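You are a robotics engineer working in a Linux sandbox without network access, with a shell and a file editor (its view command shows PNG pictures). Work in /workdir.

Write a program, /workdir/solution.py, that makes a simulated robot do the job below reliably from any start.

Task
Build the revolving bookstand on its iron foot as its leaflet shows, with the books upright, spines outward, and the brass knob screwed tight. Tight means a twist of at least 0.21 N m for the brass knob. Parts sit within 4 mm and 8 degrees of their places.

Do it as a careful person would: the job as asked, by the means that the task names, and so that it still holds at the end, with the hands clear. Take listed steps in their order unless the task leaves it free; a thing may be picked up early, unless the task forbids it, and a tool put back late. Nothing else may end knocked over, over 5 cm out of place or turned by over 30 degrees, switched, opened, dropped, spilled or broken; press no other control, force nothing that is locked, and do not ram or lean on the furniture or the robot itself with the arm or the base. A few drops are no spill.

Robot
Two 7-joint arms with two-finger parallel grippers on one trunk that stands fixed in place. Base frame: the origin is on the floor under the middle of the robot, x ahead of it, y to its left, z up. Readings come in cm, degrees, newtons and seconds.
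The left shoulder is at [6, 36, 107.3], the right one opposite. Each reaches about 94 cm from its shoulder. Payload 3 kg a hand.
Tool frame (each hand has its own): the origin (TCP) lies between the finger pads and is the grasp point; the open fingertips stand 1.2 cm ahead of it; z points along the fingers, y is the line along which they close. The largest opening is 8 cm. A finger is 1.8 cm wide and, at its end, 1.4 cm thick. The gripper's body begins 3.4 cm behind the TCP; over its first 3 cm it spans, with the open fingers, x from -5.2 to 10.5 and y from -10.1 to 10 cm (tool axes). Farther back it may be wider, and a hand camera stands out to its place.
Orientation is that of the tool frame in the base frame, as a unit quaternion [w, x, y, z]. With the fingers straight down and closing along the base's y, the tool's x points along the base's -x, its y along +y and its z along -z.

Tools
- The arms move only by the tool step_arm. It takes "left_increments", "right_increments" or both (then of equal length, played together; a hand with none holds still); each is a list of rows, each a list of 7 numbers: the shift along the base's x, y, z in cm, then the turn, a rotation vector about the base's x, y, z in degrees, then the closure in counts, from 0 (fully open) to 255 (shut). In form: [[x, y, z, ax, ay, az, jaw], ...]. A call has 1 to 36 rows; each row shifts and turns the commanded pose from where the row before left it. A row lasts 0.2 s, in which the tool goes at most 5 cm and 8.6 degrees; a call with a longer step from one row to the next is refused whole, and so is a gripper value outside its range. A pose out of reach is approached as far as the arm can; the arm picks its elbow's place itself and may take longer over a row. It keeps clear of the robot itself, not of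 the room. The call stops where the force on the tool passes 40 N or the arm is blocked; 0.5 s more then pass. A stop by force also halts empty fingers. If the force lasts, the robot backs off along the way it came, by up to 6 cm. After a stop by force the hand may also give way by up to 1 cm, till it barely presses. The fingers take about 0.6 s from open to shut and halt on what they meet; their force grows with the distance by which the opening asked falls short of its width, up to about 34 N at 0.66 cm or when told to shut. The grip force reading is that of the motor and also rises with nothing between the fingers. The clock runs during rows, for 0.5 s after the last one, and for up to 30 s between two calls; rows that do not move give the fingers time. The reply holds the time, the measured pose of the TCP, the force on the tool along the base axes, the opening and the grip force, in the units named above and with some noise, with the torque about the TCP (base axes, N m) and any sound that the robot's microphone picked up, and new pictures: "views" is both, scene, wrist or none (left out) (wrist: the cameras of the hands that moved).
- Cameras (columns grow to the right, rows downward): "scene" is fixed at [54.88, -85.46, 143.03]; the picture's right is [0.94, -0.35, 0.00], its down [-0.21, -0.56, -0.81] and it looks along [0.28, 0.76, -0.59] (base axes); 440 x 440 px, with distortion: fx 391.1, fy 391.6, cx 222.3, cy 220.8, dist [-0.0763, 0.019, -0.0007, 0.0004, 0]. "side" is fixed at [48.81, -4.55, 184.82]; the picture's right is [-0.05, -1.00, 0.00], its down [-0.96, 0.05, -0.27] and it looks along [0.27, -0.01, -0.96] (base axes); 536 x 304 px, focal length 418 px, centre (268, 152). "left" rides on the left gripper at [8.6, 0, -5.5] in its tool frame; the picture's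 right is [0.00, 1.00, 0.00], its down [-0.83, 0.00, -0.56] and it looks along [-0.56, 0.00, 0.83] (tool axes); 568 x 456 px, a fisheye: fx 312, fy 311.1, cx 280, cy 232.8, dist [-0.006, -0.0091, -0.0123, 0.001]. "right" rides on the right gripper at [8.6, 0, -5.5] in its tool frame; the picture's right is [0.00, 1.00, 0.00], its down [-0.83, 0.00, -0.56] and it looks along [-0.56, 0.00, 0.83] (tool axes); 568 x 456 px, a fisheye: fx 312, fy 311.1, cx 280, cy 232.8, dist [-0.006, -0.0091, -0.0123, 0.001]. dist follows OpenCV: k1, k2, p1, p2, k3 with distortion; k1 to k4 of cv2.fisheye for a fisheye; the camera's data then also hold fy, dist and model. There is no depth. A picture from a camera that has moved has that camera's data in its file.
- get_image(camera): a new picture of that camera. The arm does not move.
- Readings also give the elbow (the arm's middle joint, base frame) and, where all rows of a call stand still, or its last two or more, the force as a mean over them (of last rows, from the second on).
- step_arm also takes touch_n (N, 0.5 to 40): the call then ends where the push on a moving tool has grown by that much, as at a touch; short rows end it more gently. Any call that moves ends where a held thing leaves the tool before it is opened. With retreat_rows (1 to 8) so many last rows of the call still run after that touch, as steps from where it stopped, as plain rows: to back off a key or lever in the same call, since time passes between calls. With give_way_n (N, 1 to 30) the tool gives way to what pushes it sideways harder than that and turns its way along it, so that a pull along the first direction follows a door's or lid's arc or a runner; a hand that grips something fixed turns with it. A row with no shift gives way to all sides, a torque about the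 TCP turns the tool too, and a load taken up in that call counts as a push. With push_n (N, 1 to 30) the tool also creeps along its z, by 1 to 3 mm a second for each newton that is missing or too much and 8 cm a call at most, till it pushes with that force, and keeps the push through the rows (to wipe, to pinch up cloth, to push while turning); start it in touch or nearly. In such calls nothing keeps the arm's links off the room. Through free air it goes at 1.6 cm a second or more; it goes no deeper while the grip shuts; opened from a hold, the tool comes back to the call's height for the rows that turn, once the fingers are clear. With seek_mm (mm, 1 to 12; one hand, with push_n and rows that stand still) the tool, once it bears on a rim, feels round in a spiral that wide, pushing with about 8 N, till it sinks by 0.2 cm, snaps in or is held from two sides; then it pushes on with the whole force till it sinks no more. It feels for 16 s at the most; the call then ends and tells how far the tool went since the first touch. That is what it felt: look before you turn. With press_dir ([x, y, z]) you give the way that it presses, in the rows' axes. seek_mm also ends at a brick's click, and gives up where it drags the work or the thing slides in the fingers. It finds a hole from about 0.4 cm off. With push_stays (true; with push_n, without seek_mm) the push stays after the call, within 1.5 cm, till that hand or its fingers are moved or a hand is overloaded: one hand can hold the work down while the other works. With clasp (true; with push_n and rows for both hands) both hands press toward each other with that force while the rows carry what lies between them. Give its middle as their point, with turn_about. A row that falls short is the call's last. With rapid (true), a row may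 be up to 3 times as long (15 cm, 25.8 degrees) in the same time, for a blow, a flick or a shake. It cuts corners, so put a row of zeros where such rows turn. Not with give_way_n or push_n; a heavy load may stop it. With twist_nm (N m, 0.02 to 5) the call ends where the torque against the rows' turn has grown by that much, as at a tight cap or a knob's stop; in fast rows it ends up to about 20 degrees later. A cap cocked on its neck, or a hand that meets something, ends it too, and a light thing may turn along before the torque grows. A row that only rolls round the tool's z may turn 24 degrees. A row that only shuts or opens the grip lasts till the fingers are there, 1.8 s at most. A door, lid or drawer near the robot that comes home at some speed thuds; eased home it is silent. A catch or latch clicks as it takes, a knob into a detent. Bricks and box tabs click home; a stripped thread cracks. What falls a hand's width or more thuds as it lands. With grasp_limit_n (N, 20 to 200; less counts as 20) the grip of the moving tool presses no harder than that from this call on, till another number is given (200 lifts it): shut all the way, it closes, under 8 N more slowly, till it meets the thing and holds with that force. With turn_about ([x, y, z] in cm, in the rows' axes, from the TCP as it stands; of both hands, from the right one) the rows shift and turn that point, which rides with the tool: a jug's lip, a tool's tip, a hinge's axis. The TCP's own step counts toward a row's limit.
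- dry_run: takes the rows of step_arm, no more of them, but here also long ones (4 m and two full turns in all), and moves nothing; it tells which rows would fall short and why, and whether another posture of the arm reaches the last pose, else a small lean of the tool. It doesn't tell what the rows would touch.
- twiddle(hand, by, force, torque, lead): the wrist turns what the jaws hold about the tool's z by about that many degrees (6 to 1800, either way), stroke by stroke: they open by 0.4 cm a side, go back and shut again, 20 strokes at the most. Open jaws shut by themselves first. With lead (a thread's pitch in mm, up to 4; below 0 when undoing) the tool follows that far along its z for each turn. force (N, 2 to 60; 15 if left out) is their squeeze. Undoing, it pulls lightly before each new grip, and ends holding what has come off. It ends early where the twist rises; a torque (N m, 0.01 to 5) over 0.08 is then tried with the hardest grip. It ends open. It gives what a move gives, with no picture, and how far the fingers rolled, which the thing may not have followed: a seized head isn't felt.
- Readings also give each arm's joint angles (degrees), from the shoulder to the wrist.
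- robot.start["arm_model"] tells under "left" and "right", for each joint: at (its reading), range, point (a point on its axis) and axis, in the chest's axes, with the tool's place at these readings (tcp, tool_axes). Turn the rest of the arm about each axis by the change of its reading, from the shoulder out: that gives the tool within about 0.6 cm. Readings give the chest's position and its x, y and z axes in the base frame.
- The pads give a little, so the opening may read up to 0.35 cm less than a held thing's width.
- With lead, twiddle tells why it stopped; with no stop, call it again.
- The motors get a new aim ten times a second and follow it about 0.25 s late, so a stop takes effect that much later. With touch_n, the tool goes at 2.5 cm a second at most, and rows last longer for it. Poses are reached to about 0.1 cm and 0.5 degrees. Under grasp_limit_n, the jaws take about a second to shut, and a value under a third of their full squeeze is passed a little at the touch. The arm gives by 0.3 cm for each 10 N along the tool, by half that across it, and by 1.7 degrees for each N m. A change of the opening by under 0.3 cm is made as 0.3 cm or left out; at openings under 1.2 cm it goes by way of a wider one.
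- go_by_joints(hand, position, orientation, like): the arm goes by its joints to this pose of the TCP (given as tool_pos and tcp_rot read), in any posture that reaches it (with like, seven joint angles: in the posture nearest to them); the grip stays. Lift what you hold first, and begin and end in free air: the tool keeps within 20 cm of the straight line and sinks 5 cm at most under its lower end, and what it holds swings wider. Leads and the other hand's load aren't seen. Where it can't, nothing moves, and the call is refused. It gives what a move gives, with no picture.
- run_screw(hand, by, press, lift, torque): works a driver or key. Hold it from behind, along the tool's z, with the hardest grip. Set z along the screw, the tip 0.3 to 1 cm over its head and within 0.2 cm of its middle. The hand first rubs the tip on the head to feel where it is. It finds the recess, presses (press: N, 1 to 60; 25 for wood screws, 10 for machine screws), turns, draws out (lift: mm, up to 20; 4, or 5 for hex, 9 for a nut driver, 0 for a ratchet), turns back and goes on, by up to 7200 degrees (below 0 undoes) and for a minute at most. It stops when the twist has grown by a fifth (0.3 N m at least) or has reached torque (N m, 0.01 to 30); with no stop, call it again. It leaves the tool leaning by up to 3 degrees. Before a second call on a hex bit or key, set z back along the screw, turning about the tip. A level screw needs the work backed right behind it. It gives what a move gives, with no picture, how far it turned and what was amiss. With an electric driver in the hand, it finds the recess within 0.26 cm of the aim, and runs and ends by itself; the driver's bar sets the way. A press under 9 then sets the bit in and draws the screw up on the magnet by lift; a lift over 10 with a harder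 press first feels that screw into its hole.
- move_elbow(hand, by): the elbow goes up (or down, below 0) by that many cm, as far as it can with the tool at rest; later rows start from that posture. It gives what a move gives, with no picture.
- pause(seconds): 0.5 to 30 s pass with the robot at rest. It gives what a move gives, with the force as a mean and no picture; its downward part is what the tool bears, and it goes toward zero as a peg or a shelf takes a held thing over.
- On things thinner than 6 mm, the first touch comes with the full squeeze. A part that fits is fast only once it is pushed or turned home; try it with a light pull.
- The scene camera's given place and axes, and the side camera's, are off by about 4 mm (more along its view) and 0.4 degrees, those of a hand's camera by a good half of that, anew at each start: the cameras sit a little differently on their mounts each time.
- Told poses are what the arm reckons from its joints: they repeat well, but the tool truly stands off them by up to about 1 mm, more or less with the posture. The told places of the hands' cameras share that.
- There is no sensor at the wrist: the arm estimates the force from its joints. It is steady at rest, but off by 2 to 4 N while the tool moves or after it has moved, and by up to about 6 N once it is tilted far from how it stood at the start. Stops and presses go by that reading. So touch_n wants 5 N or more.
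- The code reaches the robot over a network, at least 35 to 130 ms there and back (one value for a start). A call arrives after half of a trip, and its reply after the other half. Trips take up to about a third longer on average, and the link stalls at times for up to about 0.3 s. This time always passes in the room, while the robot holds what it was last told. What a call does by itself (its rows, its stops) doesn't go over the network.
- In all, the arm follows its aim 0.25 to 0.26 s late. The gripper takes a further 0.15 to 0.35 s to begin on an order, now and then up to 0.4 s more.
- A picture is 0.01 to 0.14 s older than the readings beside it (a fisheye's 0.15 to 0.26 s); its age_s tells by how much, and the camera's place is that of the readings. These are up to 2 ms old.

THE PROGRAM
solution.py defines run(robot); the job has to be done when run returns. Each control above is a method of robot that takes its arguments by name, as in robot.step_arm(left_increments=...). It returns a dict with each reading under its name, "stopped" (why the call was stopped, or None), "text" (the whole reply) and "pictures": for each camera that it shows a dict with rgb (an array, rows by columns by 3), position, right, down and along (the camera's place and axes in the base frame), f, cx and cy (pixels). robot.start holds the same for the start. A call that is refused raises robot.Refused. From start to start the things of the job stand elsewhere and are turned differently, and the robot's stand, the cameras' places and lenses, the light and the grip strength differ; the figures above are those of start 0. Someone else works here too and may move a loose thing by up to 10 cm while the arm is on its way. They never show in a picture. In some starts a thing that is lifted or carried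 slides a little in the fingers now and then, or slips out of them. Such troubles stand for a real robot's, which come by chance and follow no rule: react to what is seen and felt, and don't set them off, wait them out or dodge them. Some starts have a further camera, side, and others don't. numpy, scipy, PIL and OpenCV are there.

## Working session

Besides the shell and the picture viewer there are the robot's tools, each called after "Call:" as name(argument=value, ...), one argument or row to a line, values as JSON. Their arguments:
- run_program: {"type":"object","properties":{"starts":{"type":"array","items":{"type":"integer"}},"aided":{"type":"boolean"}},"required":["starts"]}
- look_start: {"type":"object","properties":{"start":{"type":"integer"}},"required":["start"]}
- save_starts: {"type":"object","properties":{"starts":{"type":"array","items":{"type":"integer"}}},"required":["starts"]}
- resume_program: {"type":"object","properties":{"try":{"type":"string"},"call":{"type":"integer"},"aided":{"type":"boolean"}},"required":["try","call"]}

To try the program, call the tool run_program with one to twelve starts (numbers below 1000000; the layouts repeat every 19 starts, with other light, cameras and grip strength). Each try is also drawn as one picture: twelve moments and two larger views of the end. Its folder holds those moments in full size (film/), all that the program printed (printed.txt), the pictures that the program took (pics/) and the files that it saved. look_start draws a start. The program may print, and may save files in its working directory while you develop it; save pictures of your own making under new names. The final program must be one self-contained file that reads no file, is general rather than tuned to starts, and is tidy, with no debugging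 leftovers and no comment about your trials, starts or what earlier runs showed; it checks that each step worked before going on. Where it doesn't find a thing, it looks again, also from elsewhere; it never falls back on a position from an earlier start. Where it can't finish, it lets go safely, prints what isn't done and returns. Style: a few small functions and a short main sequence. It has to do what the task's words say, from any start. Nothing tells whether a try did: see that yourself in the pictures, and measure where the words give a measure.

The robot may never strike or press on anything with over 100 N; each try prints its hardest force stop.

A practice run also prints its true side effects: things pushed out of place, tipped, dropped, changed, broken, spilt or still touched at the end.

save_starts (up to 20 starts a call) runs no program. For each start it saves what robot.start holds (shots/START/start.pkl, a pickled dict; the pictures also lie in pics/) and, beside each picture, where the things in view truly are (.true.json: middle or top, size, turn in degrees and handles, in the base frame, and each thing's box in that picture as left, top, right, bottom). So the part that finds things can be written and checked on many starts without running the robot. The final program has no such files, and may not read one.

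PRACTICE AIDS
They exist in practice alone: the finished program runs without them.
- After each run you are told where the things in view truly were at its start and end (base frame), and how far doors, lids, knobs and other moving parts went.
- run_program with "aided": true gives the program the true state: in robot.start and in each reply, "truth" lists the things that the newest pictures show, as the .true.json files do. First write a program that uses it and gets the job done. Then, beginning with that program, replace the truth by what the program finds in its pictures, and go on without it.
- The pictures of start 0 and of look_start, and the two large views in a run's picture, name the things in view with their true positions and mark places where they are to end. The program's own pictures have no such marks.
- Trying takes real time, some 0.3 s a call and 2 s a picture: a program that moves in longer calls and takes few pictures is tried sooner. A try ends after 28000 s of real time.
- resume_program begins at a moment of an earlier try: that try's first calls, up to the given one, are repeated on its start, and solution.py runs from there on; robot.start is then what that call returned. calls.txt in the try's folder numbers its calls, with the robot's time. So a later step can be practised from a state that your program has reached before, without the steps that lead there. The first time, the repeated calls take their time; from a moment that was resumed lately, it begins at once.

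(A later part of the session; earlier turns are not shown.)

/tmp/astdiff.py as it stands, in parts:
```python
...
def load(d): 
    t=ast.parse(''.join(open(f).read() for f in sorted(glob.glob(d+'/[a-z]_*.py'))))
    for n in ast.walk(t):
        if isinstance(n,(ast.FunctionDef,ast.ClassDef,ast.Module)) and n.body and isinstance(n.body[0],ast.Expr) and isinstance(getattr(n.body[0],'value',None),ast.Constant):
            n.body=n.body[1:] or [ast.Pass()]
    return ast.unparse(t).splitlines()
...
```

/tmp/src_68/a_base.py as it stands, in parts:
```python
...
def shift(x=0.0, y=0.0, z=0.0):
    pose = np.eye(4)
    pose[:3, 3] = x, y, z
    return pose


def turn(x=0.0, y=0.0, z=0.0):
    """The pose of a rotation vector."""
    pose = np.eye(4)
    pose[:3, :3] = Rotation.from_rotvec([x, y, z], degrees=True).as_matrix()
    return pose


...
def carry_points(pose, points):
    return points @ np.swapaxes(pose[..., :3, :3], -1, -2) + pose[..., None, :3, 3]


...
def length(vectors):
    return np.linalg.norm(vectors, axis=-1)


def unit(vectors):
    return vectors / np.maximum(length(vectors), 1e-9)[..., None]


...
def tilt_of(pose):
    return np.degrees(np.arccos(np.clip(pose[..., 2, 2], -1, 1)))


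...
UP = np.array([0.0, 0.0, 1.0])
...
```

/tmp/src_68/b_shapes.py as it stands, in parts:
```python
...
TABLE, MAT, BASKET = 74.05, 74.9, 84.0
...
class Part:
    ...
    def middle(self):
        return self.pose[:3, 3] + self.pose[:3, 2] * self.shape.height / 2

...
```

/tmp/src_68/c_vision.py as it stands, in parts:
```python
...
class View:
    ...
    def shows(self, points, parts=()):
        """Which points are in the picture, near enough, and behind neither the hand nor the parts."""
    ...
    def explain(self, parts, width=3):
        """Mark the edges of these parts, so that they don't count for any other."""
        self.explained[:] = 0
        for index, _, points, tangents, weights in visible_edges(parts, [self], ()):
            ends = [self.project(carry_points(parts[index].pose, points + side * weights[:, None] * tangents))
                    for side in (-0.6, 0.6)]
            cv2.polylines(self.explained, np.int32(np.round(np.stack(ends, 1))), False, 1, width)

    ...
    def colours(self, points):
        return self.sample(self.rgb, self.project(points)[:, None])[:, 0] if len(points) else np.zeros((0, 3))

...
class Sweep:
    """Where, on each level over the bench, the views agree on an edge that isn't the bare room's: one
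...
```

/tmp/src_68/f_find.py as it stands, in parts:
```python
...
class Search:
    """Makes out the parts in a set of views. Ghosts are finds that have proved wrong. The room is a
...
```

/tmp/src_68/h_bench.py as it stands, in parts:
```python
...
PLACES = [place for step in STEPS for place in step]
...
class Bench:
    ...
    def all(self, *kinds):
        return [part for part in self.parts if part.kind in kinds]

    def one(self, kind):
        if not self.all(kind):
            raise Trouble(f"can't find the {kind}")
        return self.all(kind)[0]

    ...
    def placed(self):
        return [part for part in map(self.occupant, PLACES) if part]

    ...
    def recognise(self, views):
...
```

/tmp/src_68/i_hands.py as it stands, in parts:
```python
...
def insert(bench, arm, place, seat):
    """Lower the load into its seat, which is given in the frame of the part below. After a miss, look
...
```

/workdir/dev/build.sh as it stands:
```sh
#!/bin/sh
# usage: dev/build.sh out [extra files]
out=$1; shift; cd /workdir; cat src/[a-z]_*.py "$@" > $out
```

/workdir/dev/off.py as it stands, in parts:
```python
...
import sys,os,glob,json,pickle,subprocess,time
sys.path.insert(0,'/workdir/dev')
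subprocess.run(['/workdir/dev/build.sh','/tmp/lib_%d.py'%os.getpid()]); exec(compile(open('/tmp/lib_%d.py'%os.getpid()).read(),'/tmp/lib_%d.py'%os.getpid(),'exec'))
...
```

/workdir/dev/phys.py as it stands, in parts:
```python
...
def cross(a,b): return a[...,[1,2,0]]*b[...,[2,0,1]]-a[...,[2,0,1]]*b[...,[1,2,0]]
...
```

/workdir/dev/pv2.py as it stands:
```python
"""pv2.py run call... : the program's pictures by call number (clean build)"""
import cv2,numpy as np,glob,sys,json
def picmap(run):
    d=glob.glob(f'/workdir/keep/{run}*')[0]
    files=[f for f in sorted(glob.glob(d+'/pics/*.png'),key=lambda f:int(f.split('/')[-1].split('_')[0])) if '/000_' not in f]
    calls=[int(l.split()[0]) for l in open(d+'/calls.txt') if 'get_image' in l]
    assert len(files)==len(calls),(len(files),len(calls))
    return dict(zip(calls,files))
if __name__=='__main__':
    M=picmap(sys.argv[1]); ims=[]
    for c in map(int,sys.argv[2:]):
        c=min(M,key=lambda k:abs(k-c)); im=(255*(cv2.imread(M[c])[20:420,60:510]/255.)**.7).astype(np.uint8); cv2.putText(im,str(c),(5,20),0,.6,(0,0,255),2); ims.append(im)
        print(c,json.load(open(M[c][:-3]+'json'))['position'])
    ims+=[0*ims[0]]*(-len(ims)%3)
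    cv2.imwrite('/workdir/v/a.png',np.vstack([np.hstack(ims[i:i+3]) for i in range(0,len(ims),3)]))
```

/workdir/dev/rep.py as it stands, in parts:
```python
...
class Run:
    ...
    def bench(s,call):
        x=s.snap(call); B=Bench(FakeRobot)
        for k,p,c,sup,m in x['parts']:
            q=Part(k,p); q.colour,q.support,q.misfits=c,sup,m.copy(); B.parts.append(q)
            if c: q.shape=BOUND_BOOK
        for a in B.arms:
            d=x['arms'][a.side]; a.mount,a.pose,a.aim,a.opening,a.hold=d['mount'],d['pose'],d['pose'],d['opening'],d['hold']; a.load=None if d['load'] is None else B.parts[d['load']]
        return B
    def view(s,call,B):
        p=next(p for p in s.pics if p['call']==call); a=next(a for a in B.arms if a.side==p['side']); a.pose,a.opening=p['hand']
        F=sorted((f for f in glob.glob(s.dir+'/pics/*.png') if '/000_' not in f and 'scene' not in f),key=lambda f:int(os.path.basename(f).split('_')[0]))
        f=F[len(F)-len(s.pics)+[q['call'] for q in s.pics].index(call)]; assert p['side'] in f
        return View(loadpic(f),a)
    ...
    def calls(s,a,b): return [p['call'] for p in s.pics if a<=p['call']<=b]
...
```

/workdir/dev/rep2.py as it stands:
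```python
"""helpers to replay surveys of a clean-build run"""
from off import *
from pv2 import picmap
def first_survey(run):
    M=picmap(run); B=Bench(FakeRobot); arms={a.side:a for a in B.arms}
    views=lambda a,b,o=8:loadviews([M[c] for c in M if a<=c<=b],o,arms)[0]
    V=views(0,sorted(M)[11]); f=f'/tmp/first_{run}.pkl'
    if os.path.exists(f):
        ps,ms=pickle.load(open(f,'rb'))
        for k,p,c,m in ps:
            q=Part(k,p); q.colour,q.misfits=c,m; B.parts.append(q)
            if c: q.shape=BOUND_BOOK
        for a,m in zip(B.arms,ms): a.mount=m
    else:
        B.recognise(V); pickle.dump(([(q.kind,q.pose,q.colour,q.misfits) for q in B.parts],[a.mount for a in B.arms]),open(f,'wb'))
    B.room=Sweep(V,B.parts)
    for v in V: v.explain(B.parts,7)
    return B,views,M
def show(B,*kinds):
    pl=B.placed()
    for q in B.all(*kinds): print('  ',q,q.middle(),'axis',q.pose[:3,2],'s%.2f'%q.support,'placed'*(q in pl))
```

View /workdir/v/a.png

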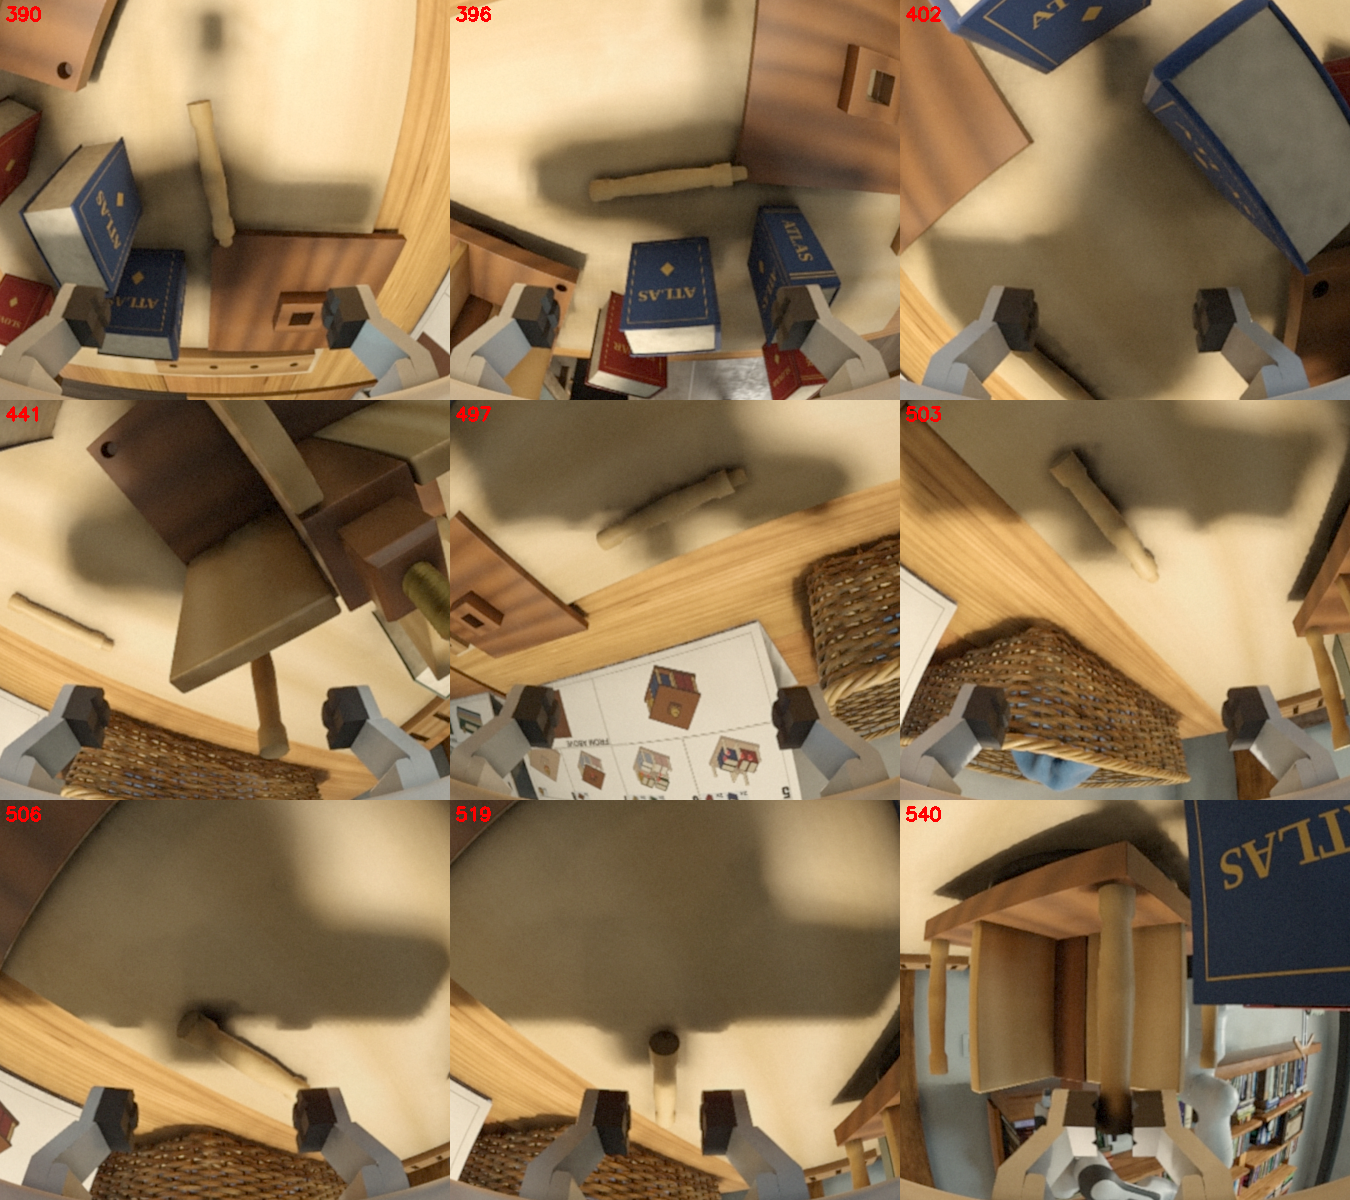

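```bash
cd /workdir/dev; cat > cases.py <<'E'
"""re-survey cases with fallen parts: get(name) -> bench (state before), views"""
from rep import *
import rep2
def logged(run,call,tour=True):
    R=Run(run); recs=[i for i,x in enumerate(R.snaps) if x['tag']=='recognise']
    def views_of(x,B):
        lo=max([y['call'] for y in R.snaps if y['call']<x['call'] and y['tag']!='recognise'],default=0)
        return [R.view(c,B) for c in R.calls(lo+1,x['call'])]
    i=next(i for i in recs if R.snaps[i]['call']==call); B=R.bench(R.snaps[i-1]['call'])
    B0=R.bench(R.snaps[recs[0]]['call']); E=views_of(R.snaps[recs[0]],B0); B.room=Sweep(E,B0.parts)
    for v in E: v.explain(B0.parts,7)
    for a in B.arms:
        if a.load: B.parts.remove(a.load); a.load=None
    return B,views_of(R.snaps[i],B)[-12:],R.bench(call)
def clean(run,site,n,a,b,lost=()):
    B,views,M=rep2.first_survey(run); B.one('shelf').pose=site; B.one('foot').pose=shift(z=-2)@site; used=[]
    for p in [PLACES[k] for k in n]:
        q=next(q for q in B.all(p.kind) if q.colour==p.colour and q not in used); used.append(q); q.pose=site@p.pose
    B.parts=[q for q in B.parts if q.kind not in lost or q in used]
    return B,views(a,b),None
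S121,S126=shift(68,-4.1,MAT+2)@turn(z=-28.5),shift(68.6,1.1,MAT+2)@turn(z=-134)
CASES={'126a':lambda:clean('069_start126',S126,range(1,11),435,459),'126b':lambda:clean('069_start126',S126,range(1,11),965,994),
 '121a':lambda:clean('068_start121',S121,range(1,9),357,388),'121b':lambda:clean('068_start121',S121,range(1,9),404,435),'121c':lambda:clean('068_start121',S121,range(1,9),449,481),
 '83':lambda:logged('051_start83',307),'84':lambda:logged('051_start84',374),'86':lambda:logged('054_start86',525),'90':lambda:logged('054_start90',987),
 '77':lambda:logged('034_start77',663),'1':lambda:logged('026_start1',1273),'19':lambda:logged('026_start19',452)}
E
cat > /tmp/c1.py <<'E'
import sys; sys.path.insert(0,'/workdir/dev')
from cases import *
import off
SS=[]; _i=Search.__init__
def ini(s,*a,**k): _i(s,*a,**k); SS.append(s)
Search.__init__=ini
for name in sys.argv[1:]:
    try: B,V,A=CASES[name]()
    except Exception as e: print(name,repr(e)); continue
    t=time.time(); ok=B.recognise(V); pl=B.placed()
    print(name,len(V),ok,len(pl),'%.0fs'%(time.time()-t),*['%s t%.0f s%.2f'%(q.middle().round(1),tilt_of(q.pose),q.support) for q in B.all('post') if q not in pl],flush=True)
    pickle.dump(dict(parts=[(q.kind,q.pose,q.colour,q.support) for q in B.parts],cands=[(q.pose,q.support,q.seen) for q in SS[-1].candidates if q.kind=='post']),open(f'/tmp/case_{name}.pkl','wb'))
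E
export OMP_NUM_THREADS=1; python3 -c "
import rep2; rep2.first_survey('068_start121')"; (timeout 520 python3 /tmp/c1.py 126a 126b 121a 121b 121c 83 & timeout 520 python3 /tmp/c1.py 84 86 90 77 1 19; wait) 2>&1 | cut -c1-220 | head -30
```

```text
84 12 True 7 26s [ 71.7 -23.4  79.6] t9 s0.61 [ 69.8 -10.7  75.6] t91 s0.66
86 12 True 8 24s [77.1 -2.6 75.9] t71 s0.46
126a 12 True 9 70s [75.2 -2.  75.4] t90 s0.45 [62.5 13.8 75.4] t91 s0.44
126b 12 True 9 75s [75.7 -1.7 75. ] t83 s0.51 [62.5 13.7 75.3] t91 s0.43
90 12 True 13 109s [81.  14.4 75.6] t89 s0.44 [70.7 12.9 75.6] t91 s0.45
121a 12 True 8 57s [ 78.3 -20.1  75.7] t93 s0.47
77 12 False 6 52s [73.4 -0.7 75.7] t93 s0.51 [88.9 36.1 74.4] t94 s0.48
121b 12 True 8 55s [ 85.9 -12.8  75. ] t84 s0.46
1 11 True 5 55s [101.  -40.   79.9] t157 s0.56 [ 70.2 -21.6  75.6] t91 s0.47 [ 63.8 -19.2  74.6] t83 s0.42 [70.8  3.  75.5] t90 s0.43
121c 12 True 8 56s [ 85.5 -12.7  75.4] t90 s0.47
19 11 False 5 53s [ 85.7 -37.   75.3] t89 s0.52 [ 73.7 -37.6  76.4] t101 s0.52 [ 89.7 -55.7  74.4] t91 s0.44
83 12 True 7 23s [ 73.4 -42.   80.1] t0 s0.60 [ 80.8 -36.   76.4] t91 s0.50
```

```bash
cd /workdir/dev; cat > /tmp/c2.py <<'E'
import sys; sys.path.insert(0,'/workdir/dev')
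from cases import *
def feats(q,V,O):
    pts=carry_points(q.pose,np.linspace(1.2,9.8,10)[:,None]*UP); C=[]
    for v in V:
        s=v.shows(pts,O)
        if s.sum()<2: continue
        side=1.25*unit(np.cross(q.pose[:3,2],v.eye-q.middle()))
        C.append(np.log(np.stack([v.colours(pts[s]+k*side)/v.white for k in(0,-1,1)],1).clip(0)+8))
    if not C: return 'unseen'
    C=np.vstack(C); T=np.stack([C[...,0]-C[...,1],C[...,2]-C[...,1],C.mean(-1)],-1); m=np.median(T[:,0],0)
    return 'n%3d rg %.2f bg %.2f br %.2f (hi %.2f) | yellower %.2f/%.2f'%(len(C),*m,np.percentile(T[:,0,2],75),np.median(T[:,1:,1].min(1)-T[:,0,1]),np.median(T[:,1:,1].max(1)-T[:,0,1]))
for name in sys.argv[1:]:
    B,V,A=CASES[name](); D=pickle.load(open(f'/tmp/case_{name}.pkl','rb'))
    P=[Part(k,p) for k,p,c,s in D['parts']]; O=[q for q in P if q.kind!='post']; out=[name+'  logged: '+' '.join(str(q.middle().round(1)) for q in (A.all('post') if A else []) if tilt_of(q.pose)>20)]
    seen=[]
    for pose,s in [(p,s) for k,p,c,s in D['parts'] if k=='post' and tilt_of(p)>20]+[c[:2] for c in D['cands'] if c[1]>.28]:
        q=Part('post',pose)
        if any(length(q.middle()-m)<3 for m in seen) or len(seen)>5: continue
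        seen.append(q.middle()); out.append('   %-20s t%3.0f s%.2f %s'%(q.middle().round(1),tilt_of(pose),s,feats(q,V,O)))
    print('\n'.join(out))
E
export OMP_NUM_THREADS=1; python3 /tmp/c2.py 126a 126b 121a 121b 83 84 86 90 77 1 19 2>&1 | head -90
```

```text
126a  logged: 
   [75.2 -2.  75.4]     t 90 s0.45 n 46 rg 0.15 bg -0.15 br 3.87 (hi 3.99) | yellower -0.01/0.17
   [62.5 13.8 75.4]     t 91 s0.44 n 59 rg 0.09 bg -0.23 br 4.80 (hi 4.86) | yellower 0.10/0.16
   [72.9 -4.5 75. ]     t 81 s0.42 n 32 rg 0.14 bg -0.16 br 3.87 (hi 4.02) | yellower -0.03/0.16
   [82.8  5.  75.2]     t 90 s0.37 n 81 rg 0.06 bg -0.17 br 5.03 (hi 5.13) | yellower 0.15/0.20
   [72.8 -4.5 79.7]     t  2 s0.36 unseen
   [70.6 -6.7 79.6]     t  0 s0.30 unseen
126b  logged: 
   [75.7 -1.7 75. ]     t 83 s0.51 n 33 rg 0.14 bg -0.16 br 3.81 (hi 3.94) | yellower -0.01/0.15
   [62.5 13.7 75.3]     t 91 s0.43 n 58 rg 0.09 bg -0.23 br 4.73 (hi 4.81) | yellower 0.11/0.18
   [61.5  4.3 74.7]     t 94 s0.49 n  4 rg 0.14 bg -0.18 br 3.29 (hi 3.48) | yellower 0.03/0.11
   [81.5 33.2 75.8]     t 94 s0.48 unseen
   [72.5 -4.7 75.4]     t 88 s0.38 n 49 rg 0.15 bg -0.14 br 3.82 (hi 3.96) | yellower -0.03/0.16
   [72.2 -4.9 79.6]     t  3 s0.38 unseen
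121a  logged: 
   [ 78.3 -20.1  75.7]  t 93 s0.47 n 92 rg 0.03 bg -0.10 br 5.17 (hi 5.23) | yellower 0.05/0.10
   [73.3  1.2 74.6]     t 92 s0.41 unseen
   [77.4 28.5 76. ]     t 83 s0.36 n 30 rg 0.15 bg -0.24 br 4.73 (hi 4.76) | yellower -0.09/-0.03
121b  logged: 
   [ 85.9 -12.8  75. ]  t 84 s0.46 n 49 rg 0.03 bg -0.09 br 5.19 (hi 5.25) | yellower 0.07/0.09
   [74.   0.5 75. ]     t 80 s0.43 n  6 rg 0.20 bg -0.15 br 3.46 (hi 3.49) | yellower -0.21/0.13
83  logged: [ 80.8 -36.   76.4]
   [ 80.8 -36.   76.4]  t 91 s0.50 n 71 rg 0.06 bg -0.12 br 5.27 (hi 5.31) | yellower -0.17/-0.10
   [75.5 -2.4 74.9]     t 82 s0.72 n 10 rg 0.51 bg -0.52 br 3.61 (hi 3.93) | yellower 0.06/0.42
   [ 73.4 -42.   80.1]  t  0 s0.60 n 53 rg 0.24 bg -0.36 br 4.42 (hi 4.77) | yellower 0.14/0.21
   [58.8 -0.8 74.6]     t 88 s0.45 unseen
   [74.8  2.2 74.7]     t 90 s0.40 unseen
   [67.1 -9.8 74.4]     t 91 s0.31 unseen
84  logged: [ 69.8 -10.7  75.6]
   [ 69.8 -10.7  75.6]  t 91 s0.66 n 59 rg 0.09 bg -0.22 br 4.91 (hi 5.10) | yellower 0.14/0.21
   [ 71.7 -23.4  79.6]  t  9 s0.61 n 95 rg 0.10 bg -0.24 br 4.42 (hi 4.71) | yellower 0.13/0.29
   [61.1 -5.2 74.7]     t 90 s0.40 unseen
86  logged: [ 75.  -29.2  76.5]
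   [77.1 -2.6 75.9]     t 71 s0.46 n 42 rg 0.18 bg -0.16 br 4.39 (hi 4.47) | yellower -0.05/0.18
   [ 75.  -29.2  76.5]  t 90 s0.47 n 88 rg 0.03 bg -0.10 br 5.15 (hi 5.20) | yellower -0.01/0.06
90  logged: [81.  14.4 75.6] [70.7 12.9 75.6]
   [81.  14.4 75.6]     t 89 s0.44 n 88 rg 0.07 bg -0.15 br 4.88 (hi 4.98) | yellower 0.07/0.12
   [70.7 12.9 75.6]     t 91 s0.45 n 69 rg 0.04 bg -0.11 br 4.91 (hi 5.01) | yellower 0.01/0.07
   [ 71.4 -11.1  82. ]  t  0 s0.52 n 79 rg 0.13 bg -0.31 br 4.35 (hi 4.50) | yellower 0.10/0.28
   [60.1 -4.4 82. ]     t  0 s0.49 n 47 rg 0.15 bg -0.30 br 3.95 (hi 4.22) | yellower -0.02/0.30
   [77.4 -2.2 74.7]     t 90 s0.40 unseen
   [77.3 28.5 76. ]     t 83 s0.39 n 24 rg 0.15 bg -0.21 br 4.51 (hi 4.64) | yellower -0.07/-0.01
77  logged: [73.4 -0.7 75.8] [88.9 36.1 74.4]
   [73.4 -0.7 75.7]     t 93 s0.51 n 62 rg 0.06 bg -0.15 br 4.92 (hi 5.02) | yellower 0.07/0.15
   [88.9 36.1 74.4]     t 94 s0.48 n 35 rg 0.27 bg -0.38 br 4.43 (hi 4.45) | yellower 0.00/0.05
   [78.5  0.9 74.7]     t 85 s0.47 n 20 rg 0.06 bg -0.04 br 3.57 (hi 3.65) | yellower -0.09/-0.02
   [79.3 27.2 76. ]     t 83 s0.41 n 27 rg 0.13 bg -0.18 br 4.71 (hi 4.72) | yellower -0.06/-0.02
   [84.1 28.2 76.3]     t 99 s0.34 n 25 rg 0.18 bg -0.21 br 4.46 (hi 4.52) | yellower -0.02/0.04
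1  logged: [100.6 -40.   79.1] [ 70.2 -21.6  75.6] [ 63.8 -19.2  75.5] [ 93.5 -54.5  78.9]
   [101.  -40.   79.9]  t157 s0.56 n 24 rg 0.30 bg -0.10 br 3.81 (hi 3.89) | yellower 0.01/0.33
   [ 70.2 -21.6  75.6]  t 91 s0.47 n 73 rg 0.07 bg -0.20 br 4.91 (hi 4.96) | yellower 0.14/0.19
   [ 63.8 -19.2  74.6]  t 83 s0.42 n 36 rg 0.05 bg -0.17 br 4.42 (hi 4.71) | yellower 0.09/0.14
   [70.8  3.  75.5]     t 90 s0.43 n 72 rg 0.07 bg -0.19 br 4.89 (hi 4.96) | yellower 0.08/0.17
   [ 85.2 -11.2  79.4]  t  3 s0.33 n 22 rg 0.24 bg -0.19 br 4.38 (hi 4.56) | yellower -0.00/0.12
   [80.  29.1 75.9]     t 90 s0.33 n  8 rg 0.06 bg -0.12 br 4.59 (hi 4.67) | yellower -0.01/0.06
19  logged: [ 73.7 -37.6  76.4] [ 89.7 -55.5  74.6] [ 77.3 -57.2  74.6] [86.6 31.2 76.5]
   [ 85.7 -37.   75.3]  t 89 s0.52 n 50 rg 0.00 bg -0.15 br 5.23 (hi 5.30) | yellower 0.00/0.13
   [ 73.7 -37.6  76.4]  t101 s0.52 n 49 rg -0.05 bg -0.07 br 5.33 (hi 5.37) | yellower 0.00/0.08
   [ 89.7 -55.7  74.4]  t 91 s0.44 n 20 rg -0.00 bg -0.07 br 5.14 (hi 5.25) | yellower -0.38/-0.29
```

```bash
cd /workdir; cmp solution.py dev/solution_68.py && echo same; wc -l solution.py src/*; ls runs | tail -5; df -h /workdir | tail -1; ps aux | grep python | head
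```

```text
same
  2069 solution.py
   101 src/a_base.py
   172 src/b_shapes.py
   283 src/c_vision.py
   159 src/d_arm.py
    80 src/e_books.py
   162 src/f_find.py
   251 src/g_plan.py
   275 src/h_bench.py
   258 src/i_hands.py
   328 src/j_job.py
  4138 total
069_start122
069_start123
069_start124
069_start125
069_start126
/dev/vda        252G   14G   68G  17% /
agent     5442  0.0  0.0   4320  2652 ?        S    03:59   0:00 grep python
```

```bash
cd /workdir; cat src/j_job.py
```

```text
# ---------------------------------------------------------------- the job

def room_for(site, places=()):
    """Stand-ins for the finished stand, its shelf at the site, and for the way into these books' places."""
    return [Part("stand", site), *(Part("mouth", site @ place.pose @ shift(6.9, 0.2)) for place in places)]


def in_the_way(part, sites, places=()):
    """At which sites the part would be in the way of the stand, or of the books that go to these places."""
    points = carry_points(inverse(sites) @ part.pose, part.shape.sparse)
    if part.kind == "shelf":
        return (length(points[..., :2]) < 6.7).any(-1)
    blocks = (np.abs(points[..., :2]) < 8.4).all(-1)
    for mouth in room_for(np.eye(4), places)[1:]:
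        blocks |= inside(carry_points(inverse(mouth.pose), points), mouth.shape.cores)
    return blocks.any(-1)


def serves(arm, sites, place, reserve=0.7):
    """At which sites the arm can slide a book into this place and push it home."""
    hands = np.array([hand_pose(9.6, 0.7, 7.3, 193), hand_pose(9.6, 0, 11, 180), hand_pose(6.8, 0, 5.5, 180, 5)])
    return arm.reaches(sites[:, None] @ place.pose @ hands, reserve).all(1)


def places_up_to(colour):
    return BOOK_PLACES[:[place.colour for place in BOOK_PLACES].index(colour) + 2]


def on_its_side(colour, poses, sites):
    """Whether a book needn't pass the stand to get to its bay."""
    return (poses - sites)[..., 1, 3] * (sites @ QUARTERS[COLOURS.index(colour)])[..., 1, 0] > 0


def detours(bench, sites):
    """For each site, how many books would have to be put down on their way to the stand."""
    count = np.zeros(len(sites))
    for book in bench.all("book"):
        earlier = places_up_to(book.colour)[:-2]
        count += np.maximum(1.5 * ~on_its_side(book.colour, book.pose, sites), 0.7 * in_the_way(book, sites, earlier))
    return count


def choose_site(bench):
    """Where the shelf is to be: with every bay in reach of the arm on its side, every slot in reach of
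    the arm next to the dividers, and the least to be moved for it."""
    foot, mat = bench.one("foot"), bench.one("mat")
    spots = [foot.pose[:2, 3], *itertools.product(np.arange(66, 70, 0.5), range(-4, 5))]
    sites = np.vstack([shift(*spot, MAT + 2) @ spins(1.5) for spot in spots])
    for place in BOOK_PLACES:
        reserves = 0.9 + 0.5 * (sites[:, :2, 3] != spots[0]).any(1, keepdims=True)
        on_the_left = (sites @ place.pose)[:, 1, 0] > 0
        sites = sites[np.where(on_the_left, *(serves(arm, sites, place, reserves) for arm in bench.arms))]
    moved, fitter = length(sites[:, :2, 3] - spots[0]), bench.arms[int(bench.one("divider").pose[1, 3] < 0)]
    costs = 12 * (moved > 0) + 0.2 * moved + 5 * np.maximum(68.5 - sites[:, 0, 3], 0) + 6 * detours(bench, sites)
    costs += 100 * ((np.abs(sites[:, 1, 3]) > 5) | (sites[:, 0, 3] < mat.pose[0, 3] - 10))
    costs += sum(20 * ~fitter.reaches(sites @ place.pose @ hand_pose(1.2, 0, 11, 180), 1.2) for place in STEPS[1])
    for part in bench.all("knob", "top", "shelf", "divider rack", "post rack"):
        costs += {"knob": 5, "top": 15, "shelf": 30}.get(part.kind, 100) * in_the_way(part, sites, BOOK_PLACES)
    return sites[costs.argmin()]


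def free_spots(bench, part, reserved, foci):
    """Places on the mat with room round them, in easy reach and away from the table's edge: a few near each focus."""
    others = bench.relief([part], 0.25, reserved).heights
    free = (np.abs(others - MAT) < 0.2) & (GRID[..., 0] > 57.5)
    room, spots = np.minimum(CELL * ndimage.distance_transform_edt(free), 6), []
    stretch = np.maximum(np.min([length(GRID - arm.shoulder[:2]) for arm in bench.arms], 0), 74)
    for focus in foci * (5 if bench.setbacks < 1.4 else 10):
        if room.max() > 3:
            worth = np.where(room > 3, room - 0.2 * length(GRID - focus) - 0.7 * stretch, -np.inf)
            spots.append(GRID[np.unravel_index(worth.argmax(), CELLS)])
            room[length(GRID - spots[-1]) < 4] = 0
    return spots


def stations(bench, part, site, places=(), kept_free=(), upright_only=False):
    """A goal of free spots on the mat, clear of the way to these places, with each way the part can rest there."""
    shape, relief, roomy = part.shape, bench.relief([part], 0.75), bench.relief([part], 1)
    sides = [] if part.kind == "post" else [np.eye(4)]
    if part.kind == "post" or (not upright_only and tilt_of(part.pose) > 20):
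        sides += {"book": [turn(x=90), turn(x=-90), turn(y=90), turn(y=-90)], "divider": [turn(x=90)],
                  "post": [turn(x=90)], "knob": [turn(x=90)]}.get(part.kind, [])
    bound_for = site @ QUARTERS[COLOURS.index(part.colour)] @ shift(14) if part.colour else part.pose
    foci = [bound_for[:2, 3], (60, 0), *([part.pose[:2, 3]] if tilt_of(part.pose) < 20 else [(72, 28), (72, -32)])]
    stances = np.array([shape.resting(yaw @ side @ shift(z=-shape.height / 2)) for side in sides for yaw in spins(30)])
    spots = free_spots(bench, part, [*room_for(site, places), *kept_free], foci)
    poses = np.vstack([stances[:0]] + [shift(*spot) @ stances for spot in spots])
    poses = poses[roomy.clearance(poses, shape.sparse) > -0.15]
    poses = poses[[not in_the_way(Part(part.kind, pose), site, places) for pose in poses]]
    crowded = bench.relief([part], 2.75).clearance(poses, shape.sparse) < -3
    costs = 0.15 * length(poses[:, :2, 3] - foci[0]) + 4 * crowded
    return Goal(poses, LIFT * UP, relief, costs)


def waiting_places(bench, site, kept_free, sided, part):
    """Goals out of the way of the work, where the finished stand won't keep the hands from the part.
    A book is to be able to go from there straight to its bay."""
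    places = places_up_to(part.colour) if part.colour else BOOK_PLACES
    goal = stations(bench, part, site, [place for place in places if not bench.occupant(place)], kept_free, True)
    taking = ways_to_take(bench.arms, part.kind, goal.poses, bench.relief([part], 0.75, room_for(site)))[0]
    taking += 9 * ~grasps_of(part.kind).final
    if part.colour:
        taking += 9 * ~np.array([serves(arm, site[None], places[-1], 0.4) for arm in bench.arms])[:, None]
        taking += np.where(on_its_side(part.colour, goal.poses, site), 0, np.inf if sided else 9)[:, None]
    return [goal._replace(costs=goal.costs + taking.min((0, 2)))]


def seats(bench, places, part):
    """Goals for bringing the part to one of the places, the farthest first."""
    base, relief, goals = bench.base(places[0]), bench.relief([part]), []
    for place in places:
        pose, barred = base.pose @ place.pose, []
        if place.kind == "book":
            pose = pose @ STICKING_OUT
            barred = [arm for arm in bench.arms if not serves(arm, base.pose[None], place, 0.4)]
        goals.append(Goal(pose[None], np.round(pose[:3, :3] @ place.entry, 1), relief,
                          -0.4 * length((pose - part.pose)[:2, 3]), place, barred))
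    return goals


def covered(bench, part):
    """Whether the shelf hangs over some of the part."""
    if part.kind == "shelf" or not bench.occupant(PLACES[0]):
        return False
    points = carry_points(inverse(bench.one("shelf").pose) @ part.pose, part.shape.sparse)
    return inside(points, np.array([[(0, 0, -2.2), (7.4, 7.4, 2)]])).any()


def best_plan(bench, parts, find_goals, site=None):
    """The best plan for any of the parts. With the stand's site given, it goes by way of stations if it must."""
    for indirect in (False, True)[:1 + (site is not None)]:
        plans = [plan_move(bench.arms, part, bench.relief([part]), find_goals(part),
                           [stations(bench, part, site)] if indirect else [], bench.luck)
                 for part in parts if not covered(bench, part)]
        if any(plans):
            return min(filter(None, plans), key=lambda plan: plan.cost)
    return None


def follow(bench, plan):
    """Take the part to a station or to its place."""
    arm, goal, place = plan.arm, plan.goal, plan.goal.place
    if not place:
        if pick(bench, plan):
            carry(bench, arm, shift(*goal.entry) @ plan.pose)
            set_down(bench, arm, plan.pose)
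        return
    base = bench.base(place)
    seat = inverse(base.pose) @ plan.pose
    if place.kind in ("shelf", "top"):
        bench.travel(arm, shift(z=6) @ plan.pose @ plan.grasp)
        bench.confirm(arm, base)
    if not pick(bench, plan):
        return
    if place.kind == "knob":
        return screw_on(bench, arm, place)
    carry(bench, arm, shift(*goal.entry) @ base.pose @ seat)
    (slide_in if place.kind == "book" else insert)(bench, arm, place, seat)
    release(arm, GAP / 2 if place.kind == "book" else GAP)
    if place.kind in ("divider", "post"):
        return bench.check(arm, plan.part, place)
    plan.part.pose = base.pose @ seat
    bench.confirm(arm, plan.part)


def put_aside(bench, parts, site, kept_free=(), sided=False):
    """Move one of the parts to a free spot, if sided on the side of its bay. Tells whether that could be done."""
    plan = best_plan(bench, parts, functools.partial(waiting_places, bench, site, kept_free, sided), site)
    if plan:
        follow(bench, plan)
    return bool(plan)


def set_free(bench, part, loose, site):
    """Drag a fallen part that can't be taken into the open, or else take a book away from it.
    Tells whether either could be done."""
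    overhead = [other for other in bench.parts if other.cloud()[:, 2].min() > part.cloud()[:, 2].max()]
    relief, plan = bench.relief([part]), None
    if part.kind not in ("divider", "post") or tilt_of(part.pose) > 20:
        paths = ways_out(bench.arms, part, relief, bench.relief([part, *overhead], 0), bench.luck)
        plan = plan_drag(bench.arms, part, relief, paths, bench.luck)
    gaps = {book: length(book.middle() - part.middle()) for book in loose if book.kind == "book" and book is not part}
    near = sorted((book for book in gaps if gaps[book] < 14), key=gaps.get)
    clearing = [Part("clearing", shift(*part.middle()))]
    if (not plan or tilt_of(part.pose) < 6) and any(put_aside(bench, [book], site, clearing) for book in near):
        return True
    if plan:
        drag(bench, plan)
    return bool(plan)


def true_up(bench, place):
    """Push a book that sticks out of this place home, or turn it straight under the fingertips.
    Tells whether either was done."""
    book, seat = bench.in_bay(place), bench.one("shelf").pose @ place.pose
    out = (inverse(seat) @ book.pose)[0, 3] if book else np.inf
    if 0.2 < out < 3.3 and book.is_at(seat @ shift(out), 0.45, 6 + 2 * out):
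        push_home(bench, book, place)
        return True
    if out < 1.5 and tilt_of(book.pose) < 5:
        path = np.array([nudged(book.pose, share * step_between(book.pose, seat)) for share in np.linspace(0, 1.2, 5)])
        plan = plan_drag(bench.arms, book, bench.relief([book]), [path], bench.luck)
        if plan:
            bench.setbacks += 0.5
            drag(bench, plan)
            return True
    return False


def shut_in(bench, parts, site):
    """Those of the parts that the finished stand would keep the hands from."""
    relief = bench.relief([part for part in bench.parts if part.kind not in FIXTURES], 0.25, room_for(site))
    return [part for part in parts if part.kind != "shelf" and length(part.middle() - site[:3, 3]) < 24
            and np.isinf(ways_to_take(bench.arms, part.kind, part.pose[None], relief)[0]).all()]


def advance(bench, places):
    """Do the next thing that brings a part to one of these places."""
    kind, colour, foot = places[0].kind, places[0].colour, bench.one("foot")
    if kind == "book" and true_up(bench, places[0]):
        return
    site = choose_site(bench) if kind == "shelf" else bench.one("shelf").pose
    placed = bench.placed()
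    for place in filter(bench.occupant, PLACES[1:-2]):
        bench.occupant(place).pose = bench.base(place).pose @ place.pose
    loose = [part for part in bench.parts if part.kind not in (*FIXTURES, "foot") and part not in placed]
    for part in loose:
        if not part.shape.period and tilt_of(part.pose) > 6:
            part.pose = levelled(part.pose)
    parts = [part for part in loose if (part.kind, part.colour) == (kind, colour)]
    if not parts:
        raise Trouble(f"can't find a {colour or 'loose'} {kind}")
    strays = [part for part in loose if in_the_way(part, site, places * (kind == "book"))] + shut_in(bench, loose, site)
    if put_aside(bench, [part for part in loose if part in strays and part not in parts], site):
        return
    across = [book for book in bench.all("book") if not on_its_side(book.colour, book.pose, site)]
    if len(placed) == 1 and put_aside(bench, across, site, sided=True):
        return
    urgent, find_seats = [part for part in parts if part in strays] or parts, functools.partial(seats, bench, places)
    if kind == "shelf" and length((site - foot.pose)[:2, 3]) > 0:
        plan = best_plan(bench, [foot], lambda _: [Goal(shift(z=-2) @ site[None], LIFT * UP, bench.relief([foot]))])
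    else:
        foot.pose = shift(z=-2) @ site
        plan = best_plan(bench, urgent, find_seats, site)
    if not plan:
        bench.setbacks += 0.5
        if any(set_free(bench, part, loose, site) for part in dict.fromkeys(strays + urgent)):
            return
        plan = best_plan(bench, [part for part in parts if part not in urgent], find_seats, site)
    if not plan:
        raise Trouble(f"no way to take the {parts[0]} to its place")
    follow(bench, plan)


def put_down(bench, arm):
    """Put the load down on the nearest free spot that suits the grip, or else back where it came from."""
    part = arm.load
    arm.move(shift(z=0.5) @ arm.aim, stride=EASY)
    goal = stations(bench, part, shift(z=2) @ bench.one("foot").pose)
    hands = (goal.poses[:, None] @ symmetries(part.kind)).reshape(-1, 4, 4) @ inverse(arm.hold)
    hands = hands[(tilt_of(hands) > 130) & arm.reaches(hands) & (goal.relief.under_wrist(arm, hands) > 0)]
    hands = hands[lifts(hands, round(arm.opening, 1), goal.relief) < 0.3]
    nearest = min(hands @ arm.hold, default=arm.source,
                  key=lambda pose: length(step_between(part.pose, pose) / (1, 1, 1, 9, 9, 9)))
    carry(bench, arm, shift(z=LIFT) @ nearest)
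    set_down(bench, arm, nearest)


def let_go(bench):
    """Put down what a hand still holds, and draw both hands clear."""
    for arm in bench.arms:
        try:
            if arm.load:
                put_down(bench, arm)
        except Trouble:
            if arm.load:
                arm.move(shift(z=MAT - arm.load.cloud()[:, 2].min()) @ arm.aim, touch_n=7)
        arm.load = None
        if arm.jaw == 255 and arm.opening > 0.3:
            arm.grip(arm.opening + GAP)
        if arm.aim[2, 3] < 98:
            arm.move(arm.aim @ shift(z=-0.6), stride=EASY)
            arm.move(arm.aim @ BACKED, stride=1.5)
            arm.move(shift(z=100 - arm.aim[2, 3]) @ arm.aim)


def open_places(bench):
    """The empty places of the first step that isn't done."""
    for step in STEPS:
        places = [place for place in step if not bench.occupant(place)]
        if places:
            return places
    return []


def work(bench):
    """Do the next thing. Everything is looked over after a fall, and before the top plate hides it."""
    if not bench.surveyed or any(arm.heard for arm in bench.arms):
        return bench.survey()
    count, bench.setbacks = len(bench.placed()), bench.setbacks + 0.1
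    if count:
        bench.name_bays()
    advance(bench, open_places(bench))
    if len(bench.placed()) > count and bench.surveyed:
        bench.setbacks, bench.ghosts = 0, []
        bench.surveyed = len(bench.placed()) != len(PLACES) - 2


def run(robot):
    bench = Bench(robot)
    for _ in range(300):
        if (bench.tight and bench.surveyed) or bench.setbacks > 12:
            break
        try:
            work(bench)
        except (Trouble, robot.Refused) as trouble:
            print(trouble)
            if isinstance(trouble, Slip):
                bench.parts.remove(trouble.part)
            let_go(bench)
            bench.surveyed, bench.setbacks = False, bench.setbacks + 1
    for arm in bench.arms:
        with contextlib.suppress(Trouble):
            bench.park(arm)
    undone = [f"{place.colour or ''} {place.kind}".strip() for place in PLACES if not bench.occupant(place)]
    print("Not in place: " + ", ".join(undone) if undone else "Done.")
```

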